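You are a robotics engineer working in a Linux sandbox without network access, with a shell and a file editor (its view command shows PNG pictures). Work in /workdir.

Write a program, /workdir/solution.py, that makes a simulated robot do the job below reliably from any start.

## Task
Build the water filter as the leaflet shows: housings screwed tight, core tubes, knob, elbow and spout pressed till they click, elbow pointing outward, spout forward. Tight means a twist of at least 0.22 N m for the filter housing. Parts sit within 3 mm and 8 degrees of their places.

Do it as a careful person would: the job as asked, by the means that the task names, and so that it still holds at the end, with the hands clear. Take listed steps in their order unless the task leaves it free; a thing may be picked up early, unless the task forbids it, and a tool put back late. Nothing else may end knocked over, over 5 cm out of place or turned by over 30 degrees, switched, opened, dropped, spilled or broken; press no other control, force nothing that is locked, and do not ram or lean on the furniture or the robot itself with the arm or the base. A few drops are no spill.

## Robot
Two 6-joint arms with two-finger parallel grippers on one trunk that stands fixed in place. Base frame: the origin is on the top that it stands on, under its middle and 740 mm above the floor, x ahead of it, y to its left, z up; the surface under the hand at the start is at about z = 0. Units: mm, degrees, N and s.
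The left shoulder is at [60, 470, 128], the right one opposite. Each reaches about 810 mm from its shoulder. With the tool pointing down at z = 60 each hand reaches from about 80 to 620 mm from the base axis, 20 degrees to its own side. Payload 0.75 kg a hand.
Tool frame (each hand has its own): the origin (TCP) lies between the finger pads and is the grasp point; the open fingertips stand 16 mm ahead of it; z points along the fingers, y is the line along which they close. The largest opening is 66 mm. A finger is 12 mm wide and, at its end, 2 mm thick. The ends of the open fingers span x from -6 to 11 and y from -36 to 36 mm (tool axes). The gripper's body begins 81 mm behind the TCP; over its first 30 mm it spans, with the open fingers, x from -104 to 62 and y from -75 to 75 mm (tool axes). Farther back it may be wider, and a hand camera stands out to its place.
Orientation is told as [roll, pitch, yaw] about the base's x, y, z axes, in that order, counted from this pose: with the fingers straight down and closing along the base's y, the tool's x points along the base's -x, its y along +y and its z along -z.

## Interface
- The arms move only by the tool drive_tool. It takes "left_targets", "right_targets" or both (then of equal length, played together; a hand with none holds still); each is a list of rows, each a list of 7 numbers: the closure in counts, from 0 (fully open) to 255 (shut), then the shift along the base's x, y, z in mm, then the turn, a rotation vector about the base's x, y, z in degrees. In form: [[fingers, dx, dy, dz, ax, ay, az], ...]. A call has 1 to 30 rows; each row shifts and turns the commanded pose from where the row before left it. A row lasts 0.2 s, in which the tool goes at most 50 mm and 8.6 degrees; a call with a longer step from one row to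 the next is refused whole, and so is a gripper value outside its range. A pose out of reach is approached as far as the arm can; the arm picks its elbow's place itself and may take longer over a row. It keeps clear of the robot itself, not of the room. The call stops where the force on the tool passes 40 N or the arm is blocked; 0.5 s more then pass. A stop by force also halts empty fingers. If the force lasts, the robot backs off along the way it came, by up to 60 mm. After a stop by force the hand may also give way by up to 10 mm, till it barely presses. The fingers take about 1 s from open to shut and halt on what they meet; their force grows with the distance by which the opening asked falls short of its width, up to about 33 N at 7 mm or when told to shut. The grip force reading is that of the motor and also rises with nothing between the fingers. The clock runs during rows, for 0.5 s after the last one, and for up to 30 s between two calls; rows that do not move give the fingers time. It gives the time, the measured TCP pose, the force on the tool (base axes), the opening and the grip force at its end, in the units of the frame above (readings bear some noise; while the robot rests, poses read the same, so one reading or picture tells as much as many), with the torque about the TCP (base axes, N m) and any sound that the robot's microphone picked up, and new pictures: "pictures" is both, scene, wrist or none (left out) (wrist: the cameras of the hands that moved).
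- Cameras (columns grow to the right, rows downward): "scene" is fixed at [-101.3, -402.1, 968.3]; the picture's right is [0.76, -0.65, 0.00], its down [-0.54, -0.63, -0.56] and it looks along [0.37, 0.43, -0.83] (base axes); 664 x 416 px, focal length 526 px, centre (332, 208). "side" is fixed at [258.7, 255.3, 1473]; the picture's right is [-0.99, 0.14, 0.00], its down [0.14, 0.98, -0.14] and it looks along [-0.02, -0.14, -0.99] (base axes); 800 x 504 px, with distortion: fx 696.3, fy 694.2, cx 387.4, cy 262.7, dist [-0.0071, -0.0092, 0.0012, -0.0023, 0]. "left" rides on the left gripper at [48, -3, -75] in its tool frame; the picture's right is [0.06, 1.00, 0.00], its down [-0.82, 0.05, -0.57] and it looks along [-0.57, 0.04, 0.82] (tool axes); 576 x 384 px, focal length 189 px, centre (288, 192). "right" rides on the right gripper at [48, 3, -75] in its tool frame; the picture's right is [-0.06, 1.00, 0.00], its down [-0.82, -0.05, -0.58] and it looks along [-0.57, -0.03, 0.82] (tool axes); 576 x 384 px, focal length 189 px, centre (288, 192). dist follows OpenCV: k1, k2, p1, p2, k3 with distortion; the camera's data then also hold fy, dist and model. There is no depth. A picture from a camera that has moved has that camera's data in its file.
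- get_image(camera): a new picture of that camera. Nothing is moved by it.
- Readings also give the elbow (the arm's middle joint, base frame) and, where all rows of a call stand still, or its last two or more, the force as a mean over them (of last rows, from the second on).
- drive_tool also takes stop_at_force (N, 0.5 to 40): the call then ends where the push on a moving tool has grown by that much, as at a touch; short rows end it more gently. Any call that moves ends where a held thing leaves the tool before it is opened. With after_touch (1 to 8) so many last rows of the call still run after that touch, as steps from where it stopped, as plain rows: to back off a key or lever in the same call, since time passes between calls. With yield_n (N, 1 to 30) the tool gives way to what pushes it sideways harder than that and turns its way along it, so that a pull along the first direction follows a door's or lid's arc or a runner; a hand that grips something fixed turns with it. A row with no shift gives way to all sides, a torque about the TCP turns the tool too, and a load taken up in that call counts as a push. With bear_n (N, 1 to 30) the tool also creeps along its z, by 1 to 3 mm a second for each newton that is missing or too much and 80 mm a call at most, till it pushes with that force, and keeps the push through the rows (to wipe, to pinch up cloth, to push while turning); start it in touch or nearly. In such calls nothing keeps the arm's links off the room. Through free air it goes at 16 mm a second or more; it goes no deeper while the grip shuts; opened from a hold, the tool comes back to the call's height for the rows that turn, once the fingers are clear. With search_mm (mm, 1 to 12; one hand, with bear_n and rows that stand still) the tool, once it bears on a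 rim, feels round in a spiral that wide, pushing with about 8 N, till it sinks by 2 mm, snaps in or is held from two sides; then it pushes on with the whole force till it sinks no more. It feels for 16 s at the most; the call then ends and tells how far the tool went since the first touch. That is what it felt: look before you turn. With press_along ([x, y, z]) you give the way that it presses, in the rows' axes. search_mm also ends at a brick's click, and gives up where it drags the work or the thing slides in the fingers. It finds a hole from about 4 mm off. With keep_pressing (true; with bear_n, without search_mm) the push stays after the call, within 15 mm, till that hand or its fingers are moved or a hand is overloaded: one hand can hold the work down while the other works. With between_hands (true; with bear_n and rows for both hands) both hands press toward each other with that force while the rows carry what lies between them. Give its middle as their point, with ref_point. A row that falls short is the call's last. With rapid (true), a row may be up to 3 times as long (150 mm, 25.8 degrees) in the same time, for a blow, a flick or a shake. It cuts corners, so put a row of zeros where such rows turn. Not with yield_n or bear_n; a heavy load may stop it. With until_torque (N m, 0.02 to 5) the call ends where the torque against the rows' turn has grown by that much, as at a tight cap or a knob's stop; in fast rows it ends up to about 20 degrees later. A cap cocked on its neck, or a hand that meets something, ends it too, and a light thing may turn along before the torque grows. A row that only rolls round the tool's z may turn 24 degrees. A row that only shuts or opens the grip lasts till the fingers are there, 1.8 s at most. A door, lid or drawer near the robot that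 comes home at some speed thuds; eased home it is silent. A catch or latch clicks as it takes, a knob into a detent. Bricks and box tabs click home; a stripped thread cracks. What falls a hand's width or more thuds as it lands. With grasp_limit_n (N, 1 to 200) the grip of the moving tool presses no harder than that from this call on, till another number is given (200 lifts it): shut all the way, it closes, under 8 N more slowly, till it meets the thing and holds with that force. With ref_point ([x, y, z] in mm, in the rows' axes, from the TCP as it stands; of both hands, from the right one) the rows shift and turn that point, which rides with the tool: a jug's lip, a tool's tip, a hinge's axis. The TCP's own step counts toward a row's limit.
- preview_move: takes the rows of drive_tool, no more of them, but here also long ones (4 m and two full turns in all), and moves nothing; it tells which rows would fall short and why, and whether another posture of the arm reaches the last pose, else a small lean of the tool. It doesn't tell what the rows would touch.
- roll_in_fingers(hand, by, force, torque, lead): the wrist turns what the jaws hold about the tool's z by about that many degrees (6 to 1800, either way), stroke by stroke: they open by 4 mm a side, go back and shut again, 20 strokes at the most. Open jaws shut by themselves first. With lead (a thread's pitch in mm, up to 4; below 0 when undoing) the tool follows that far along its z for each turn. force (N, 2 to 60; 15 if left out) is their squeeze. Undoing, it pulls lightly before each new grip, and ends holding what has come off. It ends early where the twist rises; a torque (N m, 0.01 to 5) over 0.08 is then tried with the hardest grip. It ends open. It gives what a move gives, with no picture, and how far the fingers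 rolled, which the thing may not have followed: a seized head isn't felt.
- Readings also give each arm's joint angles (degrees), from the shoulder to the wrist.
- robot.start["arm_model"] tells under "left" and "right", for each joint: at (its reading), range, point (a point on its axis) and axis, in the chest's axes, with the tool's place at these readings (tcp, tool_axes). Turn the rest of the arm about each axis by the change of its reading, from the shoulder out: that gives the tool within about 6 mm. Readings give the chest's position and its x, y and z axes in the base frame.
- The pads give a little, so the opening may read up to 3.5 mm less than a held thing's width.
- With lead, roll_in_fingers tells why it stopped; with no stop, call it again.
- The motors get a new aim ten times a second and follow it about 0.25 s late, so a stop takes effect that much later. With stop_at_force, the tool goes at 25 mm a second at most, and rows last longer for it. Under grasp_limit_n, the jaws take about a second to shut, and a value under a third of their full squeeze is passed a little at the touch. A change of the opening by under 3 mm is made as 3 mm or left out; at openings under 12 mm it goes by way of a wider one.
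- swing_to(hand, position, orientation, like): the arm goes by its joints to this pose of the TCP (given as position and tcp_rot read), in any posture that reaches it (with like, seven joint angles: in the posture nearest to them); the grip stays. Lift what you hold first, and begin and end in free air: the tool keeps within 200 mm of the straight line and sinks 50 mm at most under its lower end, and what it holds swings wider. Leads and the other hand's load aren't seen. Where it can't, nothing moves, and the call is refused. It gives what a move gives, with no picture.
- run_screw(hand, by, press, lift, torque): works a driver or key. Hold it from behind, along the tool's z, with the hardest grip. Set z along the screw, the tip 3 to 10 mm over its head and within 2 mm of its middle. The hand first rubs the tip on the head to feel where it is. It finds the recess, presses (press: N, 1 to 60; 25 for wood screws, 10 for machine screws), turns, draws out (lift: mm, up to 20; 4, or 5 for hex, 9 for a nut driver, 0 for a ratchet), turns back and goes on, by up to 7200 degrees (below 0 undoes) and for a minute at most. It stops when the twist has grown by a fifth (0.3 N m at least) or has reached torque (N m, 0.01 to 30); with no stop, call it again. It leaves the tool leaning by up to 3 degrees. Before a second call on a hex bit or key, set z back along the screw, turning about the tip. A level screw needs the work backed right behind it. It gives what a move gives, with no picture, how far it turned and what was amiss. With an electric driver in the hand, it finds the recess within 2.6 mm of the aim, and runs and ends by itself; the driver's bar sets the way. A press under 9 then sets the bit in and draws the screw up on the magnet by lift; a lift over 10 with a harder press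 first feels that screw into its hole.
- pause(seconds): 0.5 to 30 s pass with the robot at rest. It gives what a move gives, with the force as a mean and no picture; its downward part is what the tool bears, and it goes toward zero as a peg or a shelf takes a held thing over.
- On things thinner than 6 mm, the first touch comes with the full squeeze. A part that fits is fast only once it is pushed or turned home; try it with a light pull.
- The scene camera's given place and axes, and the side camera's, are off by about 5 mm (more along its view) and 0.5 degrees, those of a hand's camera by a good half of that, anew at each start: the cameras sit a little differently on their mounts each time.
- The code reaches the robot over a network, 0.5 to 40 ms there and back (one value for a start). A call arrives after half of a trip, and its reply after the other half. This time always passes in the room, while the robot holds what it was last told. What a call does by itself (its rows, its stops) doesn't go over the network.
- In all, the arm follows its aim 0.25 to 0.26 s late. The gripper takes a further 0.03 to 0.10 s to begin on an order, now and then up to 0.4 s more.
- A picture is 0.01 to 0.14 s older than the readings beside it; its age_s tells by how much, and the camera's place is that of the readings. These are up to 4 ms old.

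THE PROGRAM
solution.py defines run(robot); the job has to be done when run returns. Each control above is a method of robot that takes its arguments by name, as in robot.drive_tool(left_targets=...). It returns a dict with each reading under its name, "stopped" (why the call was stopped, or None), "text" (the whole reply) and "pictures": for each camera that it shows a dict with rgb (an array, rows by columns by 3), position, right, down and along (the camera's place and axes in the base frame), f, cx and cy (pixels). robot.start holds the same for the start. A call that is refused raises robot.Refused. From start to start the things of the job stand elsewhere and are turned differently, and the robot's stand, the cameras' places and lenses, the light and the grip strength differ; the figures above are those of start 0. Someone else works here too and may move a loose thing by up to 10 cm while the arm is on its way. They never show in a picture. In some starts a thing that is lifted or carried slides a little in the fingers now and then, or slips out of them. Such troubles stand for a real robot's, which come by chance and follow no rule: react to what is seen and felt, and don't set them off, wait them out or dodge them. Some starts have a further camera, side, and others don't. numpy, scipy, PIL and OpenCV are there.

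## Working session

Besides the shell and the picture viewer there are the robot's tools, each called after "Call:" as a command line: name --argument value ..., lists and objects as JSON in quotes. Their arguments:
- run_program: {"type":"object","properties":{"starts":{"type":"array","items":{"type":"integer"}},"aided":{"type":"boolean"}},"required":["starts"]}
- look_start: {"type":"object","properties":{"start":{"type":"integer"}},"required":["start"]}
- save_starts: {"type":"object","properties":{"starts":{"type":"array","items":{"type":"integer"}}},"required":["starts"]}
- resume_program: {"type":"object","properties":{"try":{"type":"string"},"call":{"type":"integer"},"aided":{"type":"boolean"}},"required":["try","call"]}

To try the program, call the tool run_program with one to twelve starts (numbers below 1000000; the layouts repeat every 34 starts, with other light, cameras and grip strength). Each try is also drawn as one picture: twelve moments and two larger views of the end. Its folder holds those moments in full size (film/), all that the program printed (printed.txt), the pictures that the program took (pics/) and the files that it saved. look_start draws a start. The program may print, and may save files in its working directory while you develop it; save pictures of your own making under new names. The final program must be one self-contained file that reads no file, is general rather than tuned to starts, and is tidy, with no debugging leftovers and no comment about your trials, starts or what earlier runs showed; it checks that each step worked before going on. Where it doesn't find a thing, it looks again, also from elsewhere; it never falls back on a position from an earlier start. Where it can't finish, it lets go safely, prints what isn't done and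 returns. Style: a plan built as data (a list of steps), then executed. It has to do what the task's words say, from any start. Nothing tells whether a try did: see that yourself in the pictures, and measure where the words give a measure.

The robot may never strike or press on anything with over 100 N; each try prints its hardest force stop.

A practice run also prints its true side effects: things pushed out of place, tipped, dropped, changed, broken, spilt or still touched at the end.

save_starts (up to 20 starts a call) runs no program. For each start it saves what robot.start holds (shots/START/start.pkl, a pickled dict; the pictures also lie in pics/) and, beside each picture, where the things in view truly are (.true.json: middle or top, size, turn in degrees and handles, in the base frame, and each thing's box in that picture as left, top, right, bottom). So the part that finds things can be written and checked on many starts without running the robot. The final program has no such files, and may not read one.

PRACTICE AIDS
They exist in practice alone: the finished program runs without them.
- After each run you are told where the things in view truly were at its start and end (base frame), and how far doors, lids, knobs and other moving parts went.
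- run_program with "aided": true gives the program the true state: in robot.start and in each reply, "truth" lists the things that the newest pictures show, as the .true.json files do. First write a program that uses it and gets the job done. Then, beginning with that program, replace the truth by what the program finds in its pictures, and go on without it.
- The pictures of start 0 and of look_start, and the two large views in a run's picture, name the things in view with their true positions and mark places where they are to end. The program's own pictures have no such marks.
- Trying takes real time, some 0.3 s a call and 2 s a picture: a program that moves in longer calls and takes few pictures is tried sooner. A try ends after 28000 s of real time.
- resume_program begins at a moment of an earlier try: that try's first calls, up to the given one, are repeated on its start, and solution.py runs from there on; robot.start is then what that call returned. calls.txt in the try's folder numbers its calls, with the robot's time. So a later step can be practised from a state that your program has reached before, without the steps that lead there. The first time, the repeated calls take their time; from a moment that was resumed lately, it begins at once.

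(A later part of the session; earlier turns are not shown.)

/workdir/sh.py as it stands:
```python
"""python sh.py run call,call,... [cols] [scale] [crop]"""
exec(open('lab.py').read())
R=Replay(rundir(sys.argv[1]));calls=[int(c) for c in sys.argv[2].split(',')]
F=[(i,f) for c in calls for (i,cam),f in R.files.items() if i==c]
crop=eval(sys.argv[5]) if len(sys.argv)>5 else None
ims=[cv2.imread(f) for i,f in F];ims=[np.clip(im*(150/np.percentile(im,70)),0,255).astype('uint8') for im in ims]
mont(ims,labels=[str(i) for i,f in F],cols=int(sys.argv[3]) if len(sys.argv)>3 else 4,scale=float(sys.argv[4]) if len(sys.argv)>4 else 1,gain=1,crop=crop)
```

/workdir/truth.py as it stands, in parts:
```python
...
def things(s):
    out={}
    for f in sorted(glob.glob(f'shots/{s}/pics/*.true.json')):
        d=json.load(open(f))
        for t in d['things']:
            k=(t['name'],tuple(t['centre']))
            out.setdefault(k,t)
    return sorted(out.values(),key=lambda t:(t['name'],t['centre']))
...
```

```bash
cd /workdir && for s in 4 11 3 18; do echo == $s; awk '/STEP spout/{p=1} p' runs/019_start$s/trace.txt | grep -v -E "settle|sink|resync|route|TOLD|pressed|rubbed|held|base|enter|opened" | sed -E 's/  +/ /g; s/\[ /[/g' | cut -c1-190; done; grep -h "discover spout" runs/01[89]*/trace.txt | awk -F'[][]' '$2<40' | cut -c1-150
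```

```text
== 4
[693] STEP spout
[694] TROUBLE spout there is no way to bring the spout to its place
[712] discover spout [(0.35, 457, 68, 86), (0.34, 562, 388, -2), (0.31, 447, -16, 86), (0.28, 455, -152, 86), (0.26, 458, 177, 92)] [0.35 0.34 0.31 0.28 0.27 0.26 0.24 0.24]
[714] leaning 0.44 [-0.31 0.23 0.92 477.24 150.47 4.38]
[714] leaning 0.38 [-0.38 0.03 0.92 482.81 67.95 8.22]
[714] discover spout [] [0.34 0.28 0.26 0.26 0.24 0.23 0.19 0.19]
[715] leaning 0.17 [-0.11 -0.12 0.99 354.43 -119.19 4.86]
[715] leaning 0.26 [-0.26 0.34 0.9 470.62 38.25 13.05]
[715] discover spout [] [0.24 0.24 0.18 0.18 0.16 0.13 0.12 0.12]
[716] leaning 0.36 [-0.27 -0.21 0.94 476.74 78.79 -3.39]
[716] leaning 0.17 [-0.11 -0.12 0.99 354.43 -119.19 4.86]
[716] discover spout [] [0.3 0.26 0.24 0.2 0.19 0.19 0.15 0.15]
[717] leaning 0.31 [-0.34 0.16 0.93 480.01 45. 2.51]
[717] leaning 0.17 [-0.11 -0.12 0.99 354.43 -119.19 4.86]
[717] discover spout [] [0.26 0.24 0.22 0.21 0.19 0.17 0.16 0.13]
[719] leaning 0.69 [0.99 0.02 -0.14 477.52 375.3 20.87]
[719] leaning 0.40 [-0.36 -0.36 0.86 621.6 569.36 14.92]
[719] discover spout [(0.59, 564, 395, 6)] [0.59 0.52 0.46 0.35 0.33 0.33 0.3 0.21]
[719] choose spout left 17.71 55 75 19 [477.52 375.3 20.87] [0. 0. 1. 135. 150. 0.]
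[720] TROUBLE spout stopped in row 12 (left hand): the force on the tool passed its limit at 40 N (the readings are from after the stop); the commanded pose is now the measured one
[723] choose spout left 21.71 55 75 19 [477.52 375.3 20.87] [0. 0. 1. 135. 150. 0.]
[724] TROUBLE spout stopped in row 4 (left hand): the force on the tool passed its limit at 40 N (the readings are from after the stop); the commanded pose is now the measured one
[727] choose spout left 22.14 45 -90 7 [477.52 375.3 20.87] [0.85 0.51 -0.14 220.24 420.05 20.87]
[729] confirm spout 0.73 [1.18 -0.27 1.63 -2.05 0. -0.08] [0.73 0.73] leans
[730] confirm spout 0.73 [0.25 0.27 2.06 -1.91 -1.05 0.14] [0.73 0.69] leans
[732] gripped 8.70 32.90 [-0.33 0. 0.32 -0.12 -0.31 -0.51]
[745] stood [1.93 -1.07 -3.47 -0.2 0.11 0.53]
[748] confirm spout 0.76 [-0.04 -0.58 1.07 -2.11 -1.06 1.15] [0.76 0.65] leans
[748] choose spout left 14.00 55 60 19 [223.2 417.59 21.9 ] [0. 0. 1. 135. 150. 0.]
[749] confirm spout 0.79 [-1.27 -0.55 -0.02 1.52 -0.95 0.14] [0.79 0.79] leans
[750] confirm spout 0.78 [0.93 0.77 -0.06 -2.09 0.25 0.3 ] [0.78 0.78] leans
[752] gripped 8.70 33.40 [0.43 -0.96 -0.05 -0.39 0.55 -0.12]
[758] stood [-0.18 0.28 1.17 -0.19 -0.08 -0.18]
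[761] confirm spout 0.57 [-3.55 -0.55 -0.52 0.1 0.02 0. ] [0.57 0.54] 
[762] see_turn 0.47 0.35 5.50 [0.55 -1.56 -0.01]
[763] see_turn 0.46 0.34 3.79 [0.49 -1.38 -0.03]
[764] see_turn 0.40 0.31 4.46 [0.28 -0.11 0.04]
[766] leaning 0.52 [-0.44 -0.2 0.87 204.73 60.24 -10.82]
[766] leaning 0.32 [-0.4 0.43 0.81 460.91 206.54 18.53]
[766] discover spout [] [0.42 0.28 0.24 0.24 0.23 0.22 0.22 0.2 ]
[767] leaning 0.52 [-0.44 -0.2 0.87 204.73 60.24 -10.82]
[767] leaning 0.35 [-0.86 -0.51 -0.08 147.5 156.24 15.08]
[767] discover spout [] [0.42 0.28 0.28 0.25 0.24 0.23 0.22 0.22]
[768] leaning 0.46 [-0.57 -0.16 0.81 211.66 53.2 5.38]
[768] leaning 0.32 [-0.4 0.43 0.81 460.91 206.54 18.53]
[768] discover spout [] [0.36 0.28 0.24 0.22 0.22 0.21 0.2 0.2 ]
[769] leaning 0.44 [-0.29 0.21 0.93 454.22 228.87 10.88]
[769] leaning 0.38 [-0.46 0.41 0.79 208.16 86.86 12.78]
[769] discover spout [(0.55, 407, 244, 95)] [0.55 0.5 0.49 0.34 0.32 0.28 0.24 0.24]
[770] see_turn 0.32 0.23 108.33 [41.24 -15.82 2.93]
[771] see_turn 0.22 0.18 111.02 [40.83 -14.84 2.92]
[772] see_turn 0.23 0.22 152.41 [50.15 -2.55 1.04]
[774] leaning 0.56 [-0.06 1. -0.02 465.65 153.8 19.63]
[774] leaning 0.56 [-0.53 0.3 0.79 477.02 223.01 14.37]
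[774] discover spout [] [0.46 0.46 0.4 0.28 0.27 0.24 0.24 0.23]
[775] leaning 0.47 [-0.12 0.95 0.27 471.04 143.47 17.1 ]
[775] leaning 0.45 [-0.42 0.37 0.83 490.9 198.32 8.48]
[775] discover spout [] [0.37 0.35 0.24 0.23 0.23 0.21 0.2 0.2 ]
[776] leaning 0.54 [-0.27 0.42 0.86 481.4 187.39 2.13]
[776] leaning 0.39 [-0.16 0.92 0.36 474.56 146.79 9.9 ]
[776] discover spout [(0.44, 457, 208, 86)] [0.44 0.29 0.21 0.21 0.2 0.19 0.18 0.17]
[776] choose spout left 10.11 70 45 12 [481.4 187.39 2.13] [0. 0. 1. 420. -15. 0.]
[777] confirm spout 0.27 [-1.58 -12.25 0.06 1.03 0.79 7.59] [0.27 0.2 0.17] leans
[779] leaning 0.33 [0.12 0.18 0.98 414.77 236.86 11.57]
[779] leaning 0.38 [0.01 1. -0.04 469.13 91.4 9.18]
[779] discover spout [] [0.28 0.27 0.27 0.24 0.23 0.23 0.23 0.19]
[780] leaning 0.24 [-0.21 0.22 0.95 443.78 224.49 12.95]
[780] leaning 0.35 [0.1 0.96 -0.25 465.15 101.89 39.36]
[780] discover spout [] [0.25 0.21 0.16 0.16 0.16 0.16 0.16 0.15]
[781] leaning 0.33 [-0.16 -0.29 0.94 471.8 224.54 6.97]
[781] leaning 0.34 [0.01 1. -0.03 469.62 91.8 8.31]
[781] discover spout [] [0.24 0.23 0.2 0.19 0.14 0.14 0.13 0.13]
[782] leaning 0.36 [0.06 0.99 -0.15 465.71 103.49 16.67]
[782] leaning 0.34 [-0.12 0.94 -0.32 473.11 161.2 37.69]
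[782] discover spout [] [0.26 0.24 0.24 0.2 0.19 0.14 0.14 0.14]
[797] discover spout [(0.31, 458, -24, 88), (0.24, 450, -106, 84), (0.23, 583, 497, 87), (0.23, 454, -199, 88), (0.22, 212, -172, 85)] [0.31 0.24 0.23 0.23 0.22 0.22 0.21 0.18]
[799] leaning 0.52 [-0.31 0.17 0.94 486.95 6.95 5.25]
[799] discover spout [] [0.42 0.26 0.2 0.15 0.11 0.1 0.08 0.07]
[800] leaning 0.45 [-0.23 -0.2 0.95 476.05 11.11 3.43]
[800] leaning 0.29 [-0.22 -0.52 0.83 442.56 291.42 18.22]
[800] discover spout [] [0.35 0.25 0.24 0.21 0.21 0.2 0.19 0.18]
[801] leaning 0.61 [-0.46 -0.4 0.79 497.6 21.91 4.92]
[801] leaning 0.37 [0.11 0.88 -0.46 458.7 121.08 51.44]
[801] discover spout [(0.51, 458, 3, 83)] [0.51 0.34 0.27 0.26 0.24 0.21 0.21 0.2 ]
[801] TROUBLE spout there is no way to bring the spout to its place
[820] discover spout [(0.32, 456, -20, 90), (0.32, 453, -104, 89), (0.3, 444, 65, 90), (0.3, 235, -171, 86), (0.28, 633, 583, 6)] [0.32 0.32 0.3 0.3 0.29 0.28 0.24 0.24]
[822] leaning 0.52 [-0.44 -0.46 0.77 493.82 52.73 12.14]
[822] leaning 0.35 [-0.99 0.12 -0.12 706.32 -220.05 38.17]
[822] discover spout [] [0.42 0.25 0.21 0.21 0.17 0.15 0.13 0.13]
[823] leaning 0.49 [-0.22 -0.04 0.97 480.27 11.88 2.29]
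[823] leaning 0.35 [-0.99 0.12 -0.12 706.32 -220.05 38.17]
[823] discover spout [] [0.39 0.25 0.25 0.21 0.21 0.21 0.2 0.2 ]
[824] leaning 0.60 [-0.35 -0.25 0.91 486.95 5.8 -1.05]
[824] leaning 0.35 [-0.99 0.12 -0.12 706.32 -220.05 38.17]
[824] discover spout [(0.5, 459, 1, 84)] [0.5 0.38 0.25 0.21 0.21 0.21 0.2 0.2 ]
[826] see_turn 0.44 0.42 23.30 [-7.87 0.37 -2.97]
[827] see_turn 0.44 0.42 23.30 [-7.87 0.37 -2.97]
[828] see_turn 0.44 0.42 23.30 [-7.87 0.37 -2.97]
[830] leaning 0.31 [-0.55 -0.02 0.84 498.26 59.61 7.81]
[830] leaning 0.42 [0.09 0.95 -0.31 467.21 109.79 42.04]
[830] discover spout [] [0.32 0.31 0.29 0.26 0.22 0.22 0.21 0.21]
[831] leaning 0.59 [-0.5 0.49 0.71 499.92 -36.81 4.57]
[831] leaning 0.37 [-0.11 0.99 0.08 475.51 154.39 2.56]
[831] discover spout [] [0.49 0.31 0.27 0.21 0.21 0.15 0.15 0.14]
[832] leaning 0.50 [-0.45 0.48 0.75 492.6 -48.96 15.73]
[832] leaning 0.34 [-0.47 0.26 0.84 497.54 138.57 4.31]
[832] discover spout [] [0.4 0.35 0.24 0.2 0.2 0.2 0.17 0.17]
[833] leaning 0.46 [-0.2 0.25 0.95 465.68 -20.51 5.01]
[833] leaning 0.45 [-0.69 -0.09 0.72 518.72 69.55 9.77]
[833] discover spout [] [0.36 0.35 0.31 0.2 0.2 0.17 0.17 0.14]
[848] discover spout [(0.29, 447, 73, 85), (0.27, 242, -170, 86), (0.25, 453, -13, 88), (0.24, 447, -99, 86), (0.23, 175, 166, 83)] [0.29 0.27 0.25 0.24 0.23 0.19 0.19 0.18]
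[850] leaning 0.52 [-0.43 0.34 0.84 493.5 133.19 9.93]
[850] leaning 0.34 [-0.51 0.1 0.86 494.64 -117.37 1.83]
[850] discover spout [] [0.42 0.24 0.24 0.22 0.18 0.16 0.15 0.14]
[851] leaning 0.30 [-0.39 0.04 0.92 485.18 62.73 3.66]
[851] leaning 0.35 [-0.46 0.51 0.72 493.01 -169.61 16.97]
[851] discover spout [] [0.26 0.25 0.21 0.2 0.19 0.17 0.12 0.12]
[852] leaning 0.48 [-0.04 0.3 0.95 455.77 -20.17 4.08]
[852] leaning 0.40 [-0.47 0.28 0.84 495.87 38.67 7.74]
[852] discover spout [] [0.38 0.34 0.3 0.28 0.21 0.19 0.18 0.17]
[853] leaning 0.52 [-0.49 0.51 0.71 497.57 -37.46 9.27]
[853] leaning 0.43 [-0.5 0.48 0.72 494.59 28.46 13.42]
[853] discover spout [] [0.42 0.33 0.33 0.29 0.21 0.19 0.17 0.14]
[856] leaning 0.33 [0.17 0.13 0.98 416.01 235.17 15.9 ]
[856] leaning 0.54 [-0.29 -0.96 -0. 327.09 44.6 22.25]
[856] discover spout [] [0.44 0.31 0.28 0.28 0.28 0.27 0.26 0.25]
[857] leaning 0.33 [0.17 0.13 0.98 416.01 235.17 15.9 ]
[857] leaning 0.54 [-0.29 -0.96 -0. 327.09 44.6 22.25]
[857] discover spout [] [0.44 0.31 0.28 0.28 0.28 0.26 0.26 0.25]
[858] leaning 0.33 [0.15 0.46 0.88 424.1 199.5 13.6 ]
[858] leaning 0.41 [-0.63 -0.07 0.78 465.53 -18.19 14.04]
[858] discover spout [] [0.31 0.31 0.28 0.25 0.24 0.23 0.22 0.21]
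[859] leaning 0.45 [0.15 -0.57 0.81 423.18 296.68 14.7 ]
[859] leaning 0.35 [-0.51 -0.42 0.75 447.23 5.97 21.68]
[859] discover spout [(0.46, 444, 262, 95)] [0.46 0.38 0.35 0.27 0.25 0.25 0.22 0.21]
[861] see_turn 0.35 0.33 -71.40 [11.97 -30.5 -3.27]
[862] see_turn 0.28 0.28 -71.17 [10.53 -28.7 -3.22]
[863] see_turn 0.27 0.22 -110.13 [3. -40.82 -3.11]
[865] leaning 0.47 [-0.02 -1. 0.02 469.99 263.99 21.38]
[865] leaning 0.37 [0.22 -0.92 -0.34 451.65 208.95 49.86]
[865] discover spout [] [0.37 0.27 0.25 0.22 0.22 0.21 0.19 0.19]
[866] leaning 0.58 [0.24 -0.86 -0.44 448.05 245.25 59.46]
[866] leaning 0.44 [-0.33 0.42 0.84 492.7 206.11 3.2 ]
[866] discover spout [] [0.48 0.34 0.26 0.26 0.22 0.17 0.16 0.16]
[867] leaning 0.54 [0. -1. -0.02 470.69 252.03 20.26]
[867] leaning 0.37 [-0.19 0.19 0.96 474.53 30.77 -3.23]
[867] discover spout [(0.44, 488, 165, 13)] [0.44 0.27 0.25 0.2 0.17 0.15 0.14 0.12]
[867] TROUBLE spout there is no way to bring the spout to its place
[885] discover spout [(0.36, 456, -20, 91), (0.34, 456, 151, 90), (0.29, 243, -169, 85), (0.27, 575, 509, 87), (0.22, 437, 73, 88)] [0.36 0.34 0.29 0.27 0.22 0.21 0.17 0.16]
[887] leaning 0.51 [-0.58 0.04 0.82 506.71 7.44 9.59]
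[887] leaning 0.31 [-0.97 0.21 0.1 708.15 -224.35 12.85]
[887] discover spout [] [0.41 0.25 0.22 0.21 0.18 0.14 0.11 0.09]
[888] leaning 0.26 [0.02 0.72 0.69 424.9 179.07 26.14]
[888] leaning 0.52 [-0.25 -0.13 0.96 484.16 18.15 1.99]
[888] discover spout [] [0.42 0.23 0.22 0.22 0.21 0.21 0.2 0.2 ]
[889] leaning 0.56 [-0.49 -0.29 0.82 500.06 13.37 1.98]
[889] leaning 0.26 [0.02 0.72 0.69 424.9 179.07 26.14]
[889] discover spout [(0.46, 461, 4, 82)] [0.46 0.38 0.23 0.23 0.22 0.21 0.21 0.2 ]
[889] choose spout right 12.06 85 -20 10 [500.06 13.37 1.98] None
[891] confirm spout 0.59 [6.79 5.07 0.16 -0.52 0.44 8.07] [0.59 0.47] leans
[891] TROUBLE spout there is no way to bring the spout to its place
[911] discover spout [(0.36, 455, 21, 91), (0.3, 602, -233, 9), (0.3, 577, 512, 88), (0.28, 448, 84, 87), (0.26, 612, -278, 85)] [0.36 0.3 0.3 0.28 0.26 0.22 0.21 0.21]
[913] leaning 0.47 [-0.36 -0.5 0.79 479.91 44.42 12.19]
[913] leaning 0.32 [0.06 0.61 0.79 423.91 204.9 23.08]
[913] discover spout [] [0.37 0.28 0.25 0.22 0.21 0.2 0.16 0.16]
[914] leaning 0.53 [-0.51 0.05 0.86 503.15 -55.45 8.91]
[914] leaning 0.38 [-0.7 -0.71 -0.02 320.05 -119.2 20.8 ]
[914] discover spout [] [0.43 0.32 0.3 0.28 0.28 0.25 0.17 0.16]
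[915] leaning 0.53 [0.22 0.07 0.97 438.43 -115.82 6.98]
[915] leaning 0.42 [-0.03 0.28 0.96 455.07 -21.09 4.79]
[915] discover spout [(0.43, 461, -91, 90)] [0.43 0.32 0.32 0.3 0.3 0.23 0.22 0.17]
[917] see_turn 0.46 0.38 -19.72 [10.06 -4.34 -1.58]
[918] see_turn 0.36 0.34 -16.80 [9.85 -3.02 -1.55]
[919] see_turn 0.38 0.31 -23.36 [11.15 -3.72 -2.22]
[921] leaning 0.50 [-0.87 0.08 -0.49 667.58 -245.01 64.69]
[921] leaning 0.40 [0.23 -0.95 -0.21 584.36 -237.41 25.94]
[921] discover spout [] [0.4 0.3 0.29 0.29 0.27 0.24 0.22 0.18]
[922] leaning 0.50 [-0.87 0.08 -0.49 667.58 -245.01 64.69]
[922] leaning 0.40 [0.23 -0.95 -0.21 584.36 -237.41 25.94]
[922] discover spout [] [0.4 0.3 0.29 0.29 0.28 0.23 0.22 0.22]
[923] leaning 0.45 [0.29 -0.94 -0.21 576.24 -237.8 20.31]
[923] leaning 0.47 [-0.86 0.07 -0.5 666.2 -243.98 66.03]
[923] discover spout [] [0.37 0.37 0.35 0.29 0.28 0.24 0.23 0.23]
[924] leaning 0.48 [-0.86 0.08 -0.5 666.61 -244.34 65.44]
[924] leaning 0.27 [-0.31 -0. 0.95 474.75 22.32 8.99]
[924] discover spout [] [0.38 0.3 0.28 0.25 0.24 0.23 0.23 0.22]
[940] discover spout [(0.34, 578, 516, 90), (0.33, 578, 559, 7), (0.31, 447, -19, 89), (0.31, 491, -211, 89), (0.29, 455, 63, 85)] [0.34 0.33 0.31 0.31 0.29 0.28 0.25 0.18]
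[942] leaning 0.32 [0.09 0.27 0.96 497.84 639.29 1.61]
[942] leaning 0.44 [0.18 -0.27 0.95 387.93 564.8 5.08]
[942] discover spout [] [0.34 0.23 0.22 0.21 0.2 0.19 0.19 0.14]
[943] leaning 0.34 [0.97 -0.08 0.24 510.84 580.31 -1.14]
[943] leaning 0.28 [0.14 0.23 0.96 479.65 574.47 2.72]
[943] discover spout [] [0.24 0.22 0.21 0.19 0.18 0.17 0.16 0.15]
[944] leaning 0.28 [0.14 0.23 0.96 479.65 574.47 2.72]
[944] leaning 0.26 [-1. -0.01 0. 458.3 563.91 20.75]
[944] discover spout [] [0.22 0.18 0.16 0.15 0.15 0.13 0.12 0.12]
[945] leaning 0.25 [-0.16 0.17 0.97 506.95 581.04 0.07]
[945] leaning 0.47 [-0.03 -0.6 0.8 518.83 749.43 12.72]
[945] discover spout [] [0.37 0.19 0.16 0.15 0.15 0.15 0.14 0.12]
[947] leaning 0.42 [-0. 0.29 0.96 498.25 623.55 4.98]
[947] leaning 0.46 [-0.14 -0.06 0.99 526.72 712.62 -6.98]
[947] discover spout [] [0.36 0.36 0.32 0.31 0.26 0.2 0.2 0.18]
[948] leaning 0.43 [0.04 -0.57 0.82 523.31 807.42 8.2 ]
[948] leaning 0.35 [1. 0.01 -0. 398.85 567.51 2.09]
[948] discover spout [] [0.33 0.26 0.25 0.24 0.23 0.2 0.19 0.18]
[949] leaning 0.32 [-0.21 0.17 0.96 514.08 585.81 8.18]
[949] leaning 0.43 [0.04 -0.57 0.82 523.31 807.42 8.2 ]
[949] discover spout [] [0.33 0.32 0.26 0.23 0.23 0.22 0.18 0.13]
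[950] leaning 0.36 [-0.03 0.19 0.98 507. 580.1 -4.33]
[950] leaning 0.43 [0.04 -0.57 0.82 523.31 807.42 8.2 ]
[950] discover spout [] [0.33 0.31 0.26 0.26 0.24 0.14 0.13 0.12]
[953] leaning 0.42 [-0.46 0.46 0.76 495.91 -20.58 10.28]
[953] leaning 0.34 [-0.91 0.12 -0.4 680.22 -217.01 46.87]
[953] discover spout [] [0.32 0.27 0.24 0.2 0.12 0.11 0.11 0.1 ]
[954] leaning 0.63 [-0.45 -0.4 0.8 493.33 15.1 14.8 ]
[954] leaning 0.27 [0.48 -0.4 0.78 384.64 280.49 22.88]
[954] discover spout [] [0.53 0.29 0.22 0.21 0.2 0.19 0.18 0.18]
[955] leaning 0.55 [-0.46 -0.28 0.84 495.45 7.28 8.96]
[955] leaning 0.46 [-0.85 0.29 0.43 608.23 -218.86 12.28]
[955] discover spout [(0.45, 458, 0, 90)] [0.45 0.41 0.36 0.29 0.26 0.22 0.21 0.21]
[955] TROUBLE spout there is no way to bring the spout to its place
[957] NOT DONE spout there is no way to bring the spout to its place
== 11
[703] STEP spout
[704] TROUBLE spout there is no way to bring the spout to its place
[722] discover spout [(0.39, 629, -221, 87), (0.37, 445, 255, 6), (0.32, 503, 11, 87), (0.26, 573, -199, 88), (0.25, 490, -117, 88)] [0.39 0.37 0.32 0.26 0.26 0.25 0.23 0.23]
[724] leaning 0.26 [-0.27 0.1 0.96 559.94 -245.43 1.59]
[724] leaning 0.30 [-0.43 0.47 0.77 587.72 -352.09 13.63]
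[724] discover spout [] [0.26 0.24 0.23 0.2 0.2 0.19 0.17 0.16]
[725] leaning 0.55 [-0.36 -0.34 0.87 534.02 -7.75 4.62]
[725] leaning 0.39 [-0.45 -0.36 0.82 585.17 -201.78 10.41]
[725] discover spout [] [0.45 0.33 0.29 0.28 0.25 0.23 0.21 0.2 ]
[726] leaning 0.55 [-0.36 -0.34 0.87 534.02 -7.75 4.62]
[726] leaning 0.37 [-0.28 0.37 0.89 625.34 -219.25 -2.18]
[726] discover spout [(0.45, 502, -20, 87)] [0.45 0.33 0.29 0.27 0.26 0.25 0.23 0.2 ]
[726] choose spout right 7.02 85 -10 0 [534.02 -7.75 4.62] None
[727] confirm spout 0.45 [-0.22 3.31 0.36 0.33 -0.34 -4.11] [0.45 0.45 0.36] leans
[728] confirm spout 0.40 [0.82 0.97 -0.52 1.62 -1. -8.38] [0.4 0.37 0.28] leans
[733] gripped 0.00 25.20 [0.25 0.03 -0.49 -0.54 -0.28 -1.14]
[736] TROUBLE spout the fingers missed the spout
[739] TROUBLE spout there is no way to bring the spout to its place
[758] discover spout [(0.34, 446, 252, 7), (0.25, 578, -207, 88), (0.22, 277, -143, 85), (0.21, 493, 14, 84), (0.2, 507, 111, 85)] [0.34 0.28 0.25 0.25 0.22 0.21 0.2 0.16]
[760] leaning 0.75 [0.23 0.95 -0.21 444.78 173.19 25.3 ]
[760] leaning 0.32 [-0.36 0.49 0.8 507.8 186.8 4.32]
[760] discover spout [(0.65, 448, 261, 9)] [0.65 0.59 0.56 0.22 0.22 0.22 0.18 0.17]
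[760] choose spout left 16.68 40 60 18 [444.78 173.19 25.3 ] [0. 0. 1. 165. 120. 0.]
[761] confirm spout 0.70 [-3.83 3.67 1.58 -0.29 -0.94 6.2 ] [0.7 0.43] leans
[762] confirm spout 0.65 [0.53 0.11 1.93 3.24 -0.94 -0.35] [0.65 0.65] leans
[765] gripped 8.70 32.60 [-1.83 0.2 -1.13 -0.06 0.32 0.21]
[772] stood [0.69 -0.54 0.82 -0.15 -0.12 -0.12]
[775] confirm spout 0.56 [-1.04 4.14 0.77 0.32 0.07 -0. ] [0.56 0.27] 
[776] see_turn 0.53 0.35 -17.05 [7.88 -0. -0.01]
[776] choose spout right 2.44 11 30 21 [164.84 123.5 0. ] None
[778] confirm spout 0.67 [3.39 2.33 -0.57 0.04 0.11 -0. ] [0.67 0.66] 
[779] confirm spout 0.57 [-1.76 -0.98 1.04 -0.08 0.12 0. ] [0.57 0.52] 
[781] gripped 33.80 33.40 [1.12 -0.94 -0.04 -0.65 0.61 -0.6 ]
[796] FITTED spout 0.81 [0.06 0.26 -2.08 -0.23 0.57 2.29] [0.81 0.59]
[797] see_turn 0.62 0.43 -0.14 [1.2 -0.98 0.01]
== 3
[700] STEP spout
[701] choose spout left 16.11 40 60 18 [419.69 -67.47 20.92] [0. 0. 1. 165. 180. 0.]
[703] confirm spout 0.86 [0.53 1.03 0.32 -0.05 -0.04 -1.67] [0.86 0.86] 
[704] confirm spout 0.79 [0.13 0.77 1.04 -0.21 -0.02 0.16] [0.79 0.79] 
[707] gripped 8.60 33.20 [-1.46 0.24 -1.14 -0.28 0.38 0.23]
[715] leaning 0.76 [0.51 0.85 -0.13 421.66 -65.59 15.9 ]
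[715] leaning 0.57 [-0.59 -0.17 0.79 552.4 121.28 13.52]
[715] discover spout [(0.66, 451, 18, 2)] [0.66 0.52 0.47 0.36 0.28 0.26 0.23 0.2 ]
[715] TROUBLE spout there is no way to bring the spout to its place
[734] discover spout [(0.65, 447, 14, 8), (0.26, 641, -242, 8), (0.23, 281, 195, 84), (0.2, 637, -227, 88)] [0.65 0.26 0.26 0.25 0.23 0.2 0.19 0.19]
[736] leaning 0.29 [0.93 0.36 -0.09 276.3 -187.4 10.93]
[736] leaning 0.39 [0.1 -0.17 0.98 454.76 56.31 -0.28]
[736] discover spout [] [0.29 0.22 0.21 0.19 0.19 0.18 0.14 0.12]
[737] leaning 0.52 [-0.03 0.02 1. 512.32 -89.52 -2.41]
[737] discover spout [] [0.42 0.4 0.13 0.12 0.11 0.09 0.09 0.09]
[738] leaning 0.81 [0.6 0.76 -0.27 408.12 -66.62 34.57]
[738] leaning 0.46 [-0.26 -0.09 0.96 530.71 -34.78 -0.12]
[738] discover spout [(0.71, 446, 11, 13)] [0.71 0.41 0.36 0.33 0.29 0.28 0.24 0.18]
[738] choose spout left 22.58 70 90 17 [408.12 -66.62 34.57] [-0.36 0.9 -0.27 183.38 -147.24 34.57]
[739] confirm spout 0.72 [2.69 5.3 -2.79 2.31 -1.3 5.86] [0.72 0.38] leans
[739] choose spout left 18.05 70 75 17 [418.58 -65.62 30.55] [0. 0. 1. 165. 180. 0.]
[740] confirm spout 0.74 [-0.17 0.16 -3.11 2.65 -1.43 0.75] [0.74 0.63] leans
[741] confirm spout 0.70 [0.28 0.84 -0.12 1.19 -1.7 0.2 ] [0.7 0.7] leans
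[743] gripped 8.60 33.00 [0.51 -0.08 0.31 -0.28 -0.47 0.97]
[750] stood [0.55 -0.29 1.24 0.19 -0.44 0.42]
[753] confirm spout 0.63 [0.25 0.76 -1.66 -0.09 -0.03 -0. ] [0.63 0.54] 
[754] see_turn 0.60 0.30 -8.37 [5.12 1.96 0.02]
[754] choose spout right 2.21 11 30 21 [165.93 180.32 0. ] None
[757] confirm spout 0.67 [2.11 0.86 -0.32 0.1 0.06 -0. ] [0.67 0.66] 
[758] confirm spout 0.64 [-0.68 -1.17 1.16 -0.05 -0.02 0. ] [0.64 0.64] 
[760] gripped 33.90 33.40 [-0.04 -0.18 0.34 0.84 -0.98 -0.41]
[769] leaning 0.80 [0.41 0.89 -0.2 201.42 172.94 31.56]
[769] leaning 0.26 [0.2 -0.01 0.98 468.13 249.67 11.81]
[769] discover spout [(0.7, 254, 245, 20)] [0.7 0.7 0.42 0.25 0.24 0.23 0.21 0.16]
[769] choose spout left 15.45 40 60 7 [201.42 172.94 31.56] [0. 0. 1. 435. 0. 0.]
[770] confirm spout 0.68 [0.52 1.53 -3.19 1.42 -1.51 2.16] [0.68 0.67] leans
[771] confirm spout 0.67 [0.09 0. -1.07 4.64 0.94 0.32] [0.67 0.65] leans
[774] gripped 8.60 33.20 [-0.38 1.01 0.69 1.29 0.46 -0.2 ]
[783] stood [1.49 -1.18 1.33 -0.49 -0.17 1.26]
[786] confirm spout 0.78 [-0.08 -0.94 0.69 -0.01 -0.01 -0. ] [0.78 0.77] 
[788] see_turn 0.53 0.43 91.38 [-1.21 -37.56 -0.11]
[789] see_turn 0.53 0.31 91.38 [-1.21 -37.56 -0.11]
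[789] choose spout right 5.27 11 40 17 [436.29 -2.14 0. ] None
[790] confirm spout 0.60 [-0.63 1.34 -0.32 0.07 0.23 0. ] [0.6 0.44] 
[791] confirm spout 0.82 [0.78 -2.13 1.13 0.03 0.11 -0. ] [0.82 0.79] 
[793] gripped 33.90 32.50 [-0.37 0.05 -0.48 0.63 0.29 -1.13]
[812] unclicked [-1.11 -2. 56.46 4.17 -0.91 0.13]
[814] unclicked [-2.03 -6.41 45.66 -1.47 0.37 0.72]
[814] TROUBLE spout the spout does not go on straight
[833] unclicked [-2.33 -5.2 57. -22.21 5.34 0.68]
[833] TROUBLE spout the spout does not go on straight
[841] stood [0.99 0.54 6.97 0.38 -0.03 -0.1 ]
[844] confirm spout 0.43 [0.25 -0.29 -0.33 1.56 -0.29 0.21] [0.43 0.42 0.34] leans
[845] see_turn 0.39 0.39 0.45 [-2.39 -0.24 -0.09]
[846] see_turn 0.39 0.35 -28.15 [3.58 10.85 -5.08]
[847] see_turn 0.33 0.32 114.65 [36.59 -21.15 5.58]
[849] leaning 0.40 [-0.05 -1. -0.07 617.11 -215.49 16.67]
[849] leaning 0.42 [0.36 -0.05 0.93 480.75 57.53 1.68]
[849] discover spout [] [0.33 0.32 0.31 0.3 0.29 0.27 0.26 0.26]
[850] leaning 0.55 [-0.52 0.23 0.82 555.19 29.57 1.76]
[850] leaning 0.40 [-0.05 -1. -0.07 617.11 -215.49 16.67]
[850] discover spout [] [0.45 0.37 0.33 0.3 0.29 0.27 0.25 0.22]
[851] leaning 0.40 [-0.05 -1. -0.07 617.11 -215.49 16.67]
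[851] leaning 0.39 [-0.54 0.19 0.82 528.16 19.55 12.39]
[851] discover spout [] [0.33 0.3 0.3 0.29 0.27 0.25 0.24 0.22]
[852] leaning 0.50 [0.75 0.66 -0.03 442.06 -92.44 17.29]
[852] leaning 0.40 [-0.05 -1. -0.06 621.62 -218.87 11.5 ]
[852] discover spout [] [0.4 0.38 0.31 0.3 0.25 0.25 0.23 0.22]
[868] discover spout [(0.32, 633, -275, 89), (0.3, 583, -223, 85), (0.23, 499, 250, 100)] [0.32 0.3 0.26 0.23 0.21 0.19 0.19 0.18]
[870] leaning 0.58 [-0.14 0.98 0.13 624.15 -355.84 0.19]
[870] leaning 0.41 [0.04 0.99 -0.12 607.63 -514.9 20.64]
[870] discover spout [] [0.48 0.47 0.32 0.31 0.28 0.28 0.2 0.19]
[871] leaning 0.58 [-0.14 0.98 0.13 624.15 -355.84 0.19]
[871] leaning 0.39 [-0. -1. -0.05 608.57 -303.01 18.58]
[871] discover spout [] [0.48 0.44 0.36 0.33 0.32 0.31 0.29 0.28]
[872] leaning 0.62 [-0.1 0.99 0.09 620.86 -357.13 2.79]
[872] leaning 0.54 [-0.41 -0.05 0.91 542.06 -89.79 0.46]
[872] discover spout [(0.52, 630, -268, 5), (0.44, 511, -77, 84)] [0.52 0.44 0.37 0.32 0.31 0.28 0.25 0.21]
[872] TROUBLE spout there is no way to bring the spout to its place
[891] discover spout [(0.27, 636, -245, 5), (0.22, 637, -278, 86)] [0.27 0.22 0.22 0.2 0.2 0.2 0.19 0.18]
[893] leaning 0.58 [-0.12 0.97 0.23 619.86 -355.88 -2.48]
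[893] leaning 0.29 [0.29 -0.24 0.93 624.43 -254.07 4.63]
[893] discover spout [] [0.48 0.38 0.36 0.2 0.2 0.19 0.19 0.17]
[894] leaning 0.44 [-0.11 -0.99 0.04 615.23 -290.61 14.52]
[894] leaning 0.52 [-0.08 -0.63 0.77 458.43 -5.11 8.64]
[894] discover spout [] [0.42 0.34 0.3 0.24 0.23 0.22 0.2 0.2 ]
[895] leaning 0.44 [-0.11 -0.99 0.04 615.23 -290.61 14.52]
[895] leaning 0.52 [-0.08 -0.63 0.77 458.43 -5.11 8.64]
[895] discover spout [] [0.42 0.34 0.3 0.25 0.24 0.23 0.22 0.19]
[896] leaning 0.44 [-0.04 1. -0.01 622.61 -353.43 5.26]
[896] leaning 0.25 [0.13 0.22 0.97 642.15 -281.69 -7.63]
[896] discover spout [] [0.34 0.33 0.28 0.24 0.22 0.19 0.18 0.17]
[898] leaning 0.57 [-0.14 0.98 0.14 625.26 -355.52 -1.42]
[898] leaning 0.30 [0.09 -0.26 0.96 638.82 -245.09 2.45]
[898] discover spout [] [0.47 0.46 0.34 0.34 0.24 0.22 0.2 0.17]
[899] leaning 0.57 [-0.14 0.98 0.14 625.26 -355.52 -1.42]
[899] leaning 0.40 [-0.09 -1. 0.02 616.4 -296.13 11.82]
[899] discover spout [] [0.47 0.44 0.35 0.35 0.31 0.3 0.24 0.24]
[900] leaning 0.40 [-0.09 -1. 0.02 616.4 -296.13 11.82]
[900] leaning 0.47 [-0.6 0.03 0.8 562.34 -85.19 13.37]
[900] discover spout [] [0.37 0.35 0.35 0.3 0.28 0.25 0.24 0.23]
[901] leaning 0.56 [-0.15 0.97 0.17 625.94 -354.88 -3.52]
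[901] leaning 0.40 [-0.09 -1. 0.02 616.4 -296.13 11.82]
[901] discover spout [(0.46, 631, -266, 9)] [0.46 0.37 0.35 0.35 0.31 0.3 0.29 0.29]
[901] TROUBLE spout there is no way to bring the spout to its place
[903] NOT DONE spout there is no way to bring the spout to its place
== 18
[699] STEP spout
[715] discover spout [(0.36, 629, -188, 85), (0.28, 570, -318, 84), (0.27, 564, -186, 92), (0.27, 551, 415, 7), (0.23, 284, -150, 85)] [0.36 0.28 0.27 0.27 0.23 0.23 0.23 0.23]
[717] leaning 0.54 [-0.06 -1. -0.01 620.36 -273.59 6.68]
[717] leaning 0.45 [-0.21 0.96 0.17 625.27 -349.79 15.24]
[717] discover spout [] [0.44 0.4 0.35 0.33 0.22 0.21 0.19 0.18]
[718] leaning 0.54 [-0.03 -1. -0.04 613.96 -253.7 14.13]
[718] leaning 0.33 [-0.2 -0.17 0.96 661.4 -246.84 4.9 ]
[718] discover spout [] [0.46 0.44 0.29 0.25 0.23 0.13 0.12 0.12]
[719] leaning 0.54 [-0.03 -1. -0.04 613.96 -253.7 14.13]
[719] leaning 0.33 [-0.2 -0.17 0.96 661.4 -246.84 4.9 ]
[719] discover spout [(0.46, 630, -342, 8)] [0.46 0.44 0.29 0.25 0.23 0.16 0.16 0.15]
[719] choose spout right 15.65 55 60 19 [614.03 -253.74 14.02] [0. 0. 1. 480. -210. 0.]
[720] confirm spout 0.08 [-22.97 12.77 0.02 0.01 -0.03 -8.92] [0.08 0.03] leans
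[722] leaning 0.35 [0.71 -0.7 -0.04 610.09 -472.96 9.34]
[722] leaning 0.33 [0.34 0.34 0.87 534.98 -570.37 5.66]
[722] discover spout [] [0.28 0.25 0.25 0.23 0.22 0.22 0.21 0.19]
[723] leaning 0.37 [0.16 0.19 0.97 510.9 -561.66 0.45]
[723] leaning 0.45 [-0.18 -0.06 0.98 562.17 -139.07 7.02]
[723] discover spout [] [0.35 0.28 0.28 0.27 0.27 0.25 0.23 0.22]
[724] leaning 0.38 [0.08 0.28 0.96 513.93 -562.77 4.22]
[724] leaning 0.45 [-0.18 -0.06 0.98 562.17 -139.07 7.02]
[724] discover spout [] [0.35 0.3 0.28 0.28 0.28 0.23 0.2 0.13]
[725] leaning 0.37 [0.08 0.28 0.96 513.43 -563.03 5.55]
[725] leaning 0.45 [-0.18 -0.06 0.98 562.17 -139.07 7.02]
[725] discover spout [] [0.35 0.31 0.28 0.27 0.27 0.18 0.13 0.13]
[741] discover spout [(0.32, 549, 408, 12), (0.29, 633, -192, 82), (0.26, 486, 323, 100), (0.26, 236, 174, 86), (0.25, 361, 613, 88)] [0.32 0.29 0.26 0.26 0.25 0.24 0.24 0.24]
[743] leaning 0.43 [-0.46 -0.44 0.77 657.82 606.84 22.48]
[743] leaning 0.59 [0.62 0.66 -0.43 513.04 339.09 49.84]
[743] discover spout [] [0.49 0.37 0.36 0.33 0.28 0.25 0.25 0.23]
[744] leaning 0.59 [0.6 0.77 -0.21 522.78 329.97 21.69]
[744] leaning 0.42 [-0.27 -0.02 0.96 535.9 350.15 3.04]
[744] discover spout [] [0.54 0.49 0.35 0.32 0.32 0.27 0.24 0.23]
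[745] leaning 0.63 [0.59 0.79 -0.19 521.21 332.4 23.89]
[745] leaning 0.45 [-0.33 -0.25 0.91 540.61 233.29 10.97]
[745] discover spout [(0.58, 556, 409, 8)] [0.58 0.53 0.35 0.32 0.26 0.24 0.24 0.23]
[745] choose spout left 13.93 70 60 18 [525.61 325.8 16.53] [0. 0. 1. 180. 120. 0.]
[746] confirm spout 0.63 [2.74 5.6 0.75 -0.08 0.03 -6.28] [0.63 0.32] 
[747] confirm spout 0.59 [0.45 0.99 -0.17 0.02 -0.01 0.1 ] [0.59 0.59] 
[753] gripped 8.70 33.10 [-0.85 0.28 -2.66 -0.46 0.69 -0.28]
[759] stood [2.26 -1.53 0.31 0.22 -1.29 0.33]
[762] confirm spout 0.66 [-5.01 -0.59 -1.7 0.26 0.12 -0. ] [0.66 0.55] 
[763] see_turn 0.53 0.31 2.64 [0.18 -1.07 0.05]
[763] choose spout right 2.22 11 30 21 [177.16 117.94 0. ] None
[765] confirm spout 0.63 [2.08 -1.39 0.23 0.07 -0.15 0. ] [0.63 0.56] 
[766] confirm spout 0.64 [-0.5 -0.7 0.16 -0.2 -0.26 0. ] [0.64 0.62] 
[769] gripped 33.80 33.00 [-0.23 0.87 1.68 0.71 -0.08 0.7 ]
[786] unclicked [-0.52 0.86 51.24 -18.74 -18.82 0.81]
[786] TROUBLE spout the spout does not go on straight
[802] FITTED spout 0.76 [1.66 1.62 2.06 2.34 -1.32 -4.3 ] [0.76 0.72]
[803] see_turn 0.54 0.45 -2.82 [2.39 -0.1 -0. ]
[804] see_turn 0.63 0.38 -1.31 [-0.01 0.39 -0.28]
[28] discover spout [(0.53, 414, 191, 7)] [0.53 0.29 0.26 0.21 0.17 0.15 0.15 0.15]
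[28] discover spout [(0.48, 124, 623, 7), (0.44, 643, 454, 87)] [0.48 0.44 0.37 0.35 0.3  0.27 0.27 0.25]
[28] discover spout [(0.67, 436, 289, 15)] [0.67 0.23 0.21 0.2  0.19 0.18 0.18 0.17]
[28] discover spout [(0.49, 534, 373, 7)] [0.49 0.34 0.31 0.26 0.23 0.23 0.23 0.22]
[28] discover spout [(0.42, 446, 254, 4)] [0.42 0.32 0.26 0.25 0.24 0.23 0.22 0.22]
[28] discover spout [] [0.36 0.31 0.29 0.27 0.25 0.23 0.23 0.23]
[28] discover spout [(0.52, 432, 370, 9)] [0.52 0.37 0.26 0.23 0.22 0.21 0.21 0.2 ]
[28] discover spout [(0.47, 582, 327, 10), (0.39, 628, -257, 84)] [0.47 0.39 0.32 0.29 0.24 0.23 0.18 0.17]
[28] discover spout [(0.66, 447, 17, 7)] [0.66 0.24 0.24 0.22 0.18 0.17 0.16 0.15]
[28] discover spout [(0.43, 498, 199, 16)] [0.43 0.27 0.27 0.25 0.23 0.22 0.22 0.21]
[28] discover spout [(0.4, 556, 388, 2)] [0.4  0.31 0.3  0.28 0.24 0.24 0.23 0.21]
[28] discover spout [(0.41, 143, 293, 9)] [0.41 0.31 0.31 0.27 0.27 0.26 0.26 0.24]
[28] discover spout [(0.7, 333, 588, 8)] [0.7  0.15 0.15 0.15 0.14 0.13 0.12 0.12]
[28] discover spout [(0.65, 500, 401, 9)] [0.65 0.19 0.18 0.18 0.18 0.17 0.15 0.14]
```

```bash
cd /workdir && cat truth.py; python - <<'E'
from truth import things
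import numpy as np
for s in range(34):
    try:
        T=things(s)
    except Exception as e: print(s,e); continue
    it=T.items() if isinstance(T,dict) else [(t['name'],t) for t in T]
    print(s,[ {k:v for k,v in t.items() if k in('middle','size','turn','top')} for n,t in it if 'spout' in n])
E
```

```text
import json,glob,sys,pickle
def things(s):
    out={}
    for f in sorted(glob.glob(f'shots/{s}/pics/*.true.json')):
        d=json.load(open(f))
        for t in d['things']:
            k=(t['name'],tuple(t['centre']))
            out.setdefault(k,t)
    return sorted(out.values(),key=lambda t:(t['name'],t['centre']))
if __name__=='__main__':
    for s in sys.argv[1:]:
        d=pickle.load(open(f'shots/{s}/start.pkl','rb'))
        P=d['pictures'];print('==',s,list(P),d['left_position'],d['right_position'],P['scene']['position'],P['scene']['f'])
        for t in things(s):
            print('  ',{k:v for k,v in t.items() if k!='box'})
0 []
1 []
2 []
3 []
4 []
5 []
6 []
7 []
8 []
9 []
10 []
11 []
12 []
13 []
14 []
15 []
16 []
17 []
18 []
19 []
20 []
21 []
22 []
23 []
24 []
25 []
26 []
27 []
28 []
29 []
30 []
31 []
32 []
33 []
```

```bash
cd /workdir && python - <<'E'
from truth import things
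for s in range(34):
    print(s,[(t['name'][:14],t['centre'],t.get('size'),t.get('turn')) for t in things(s) if 'out' in t['name'].lower() or 'leaf' in t['name'].lower() or 'sheet' in t['name'].lower()])
print(sorted({t['name'] for s in range(34) for t in things(s)}))
E
```

```text
0 []
1 []
2 []
3 []
4 []
5 []
6 []
7 []
8 []
9 []
10 []
11 []
12 []
13 []
14 []
15 []
16 []
17 []
18 []
19 []
20 []
21 []
22 []
23 []
24 []
25 []
26 []
27 []
28 []
29 []
30 []
31 []
32 []
33 []
['black cartridge', 'check valve', 'core tube', 'filter base', 'filter housing', 'green cartridge', 'inlet strainer', 'seal ring', 'top disc', 'white cartridge']
```

```bash
cd /workdir && python sh.py 019_start3 844,845,849,850,851,852,870,871,872 3 0.9
```

```text
(no output)
```

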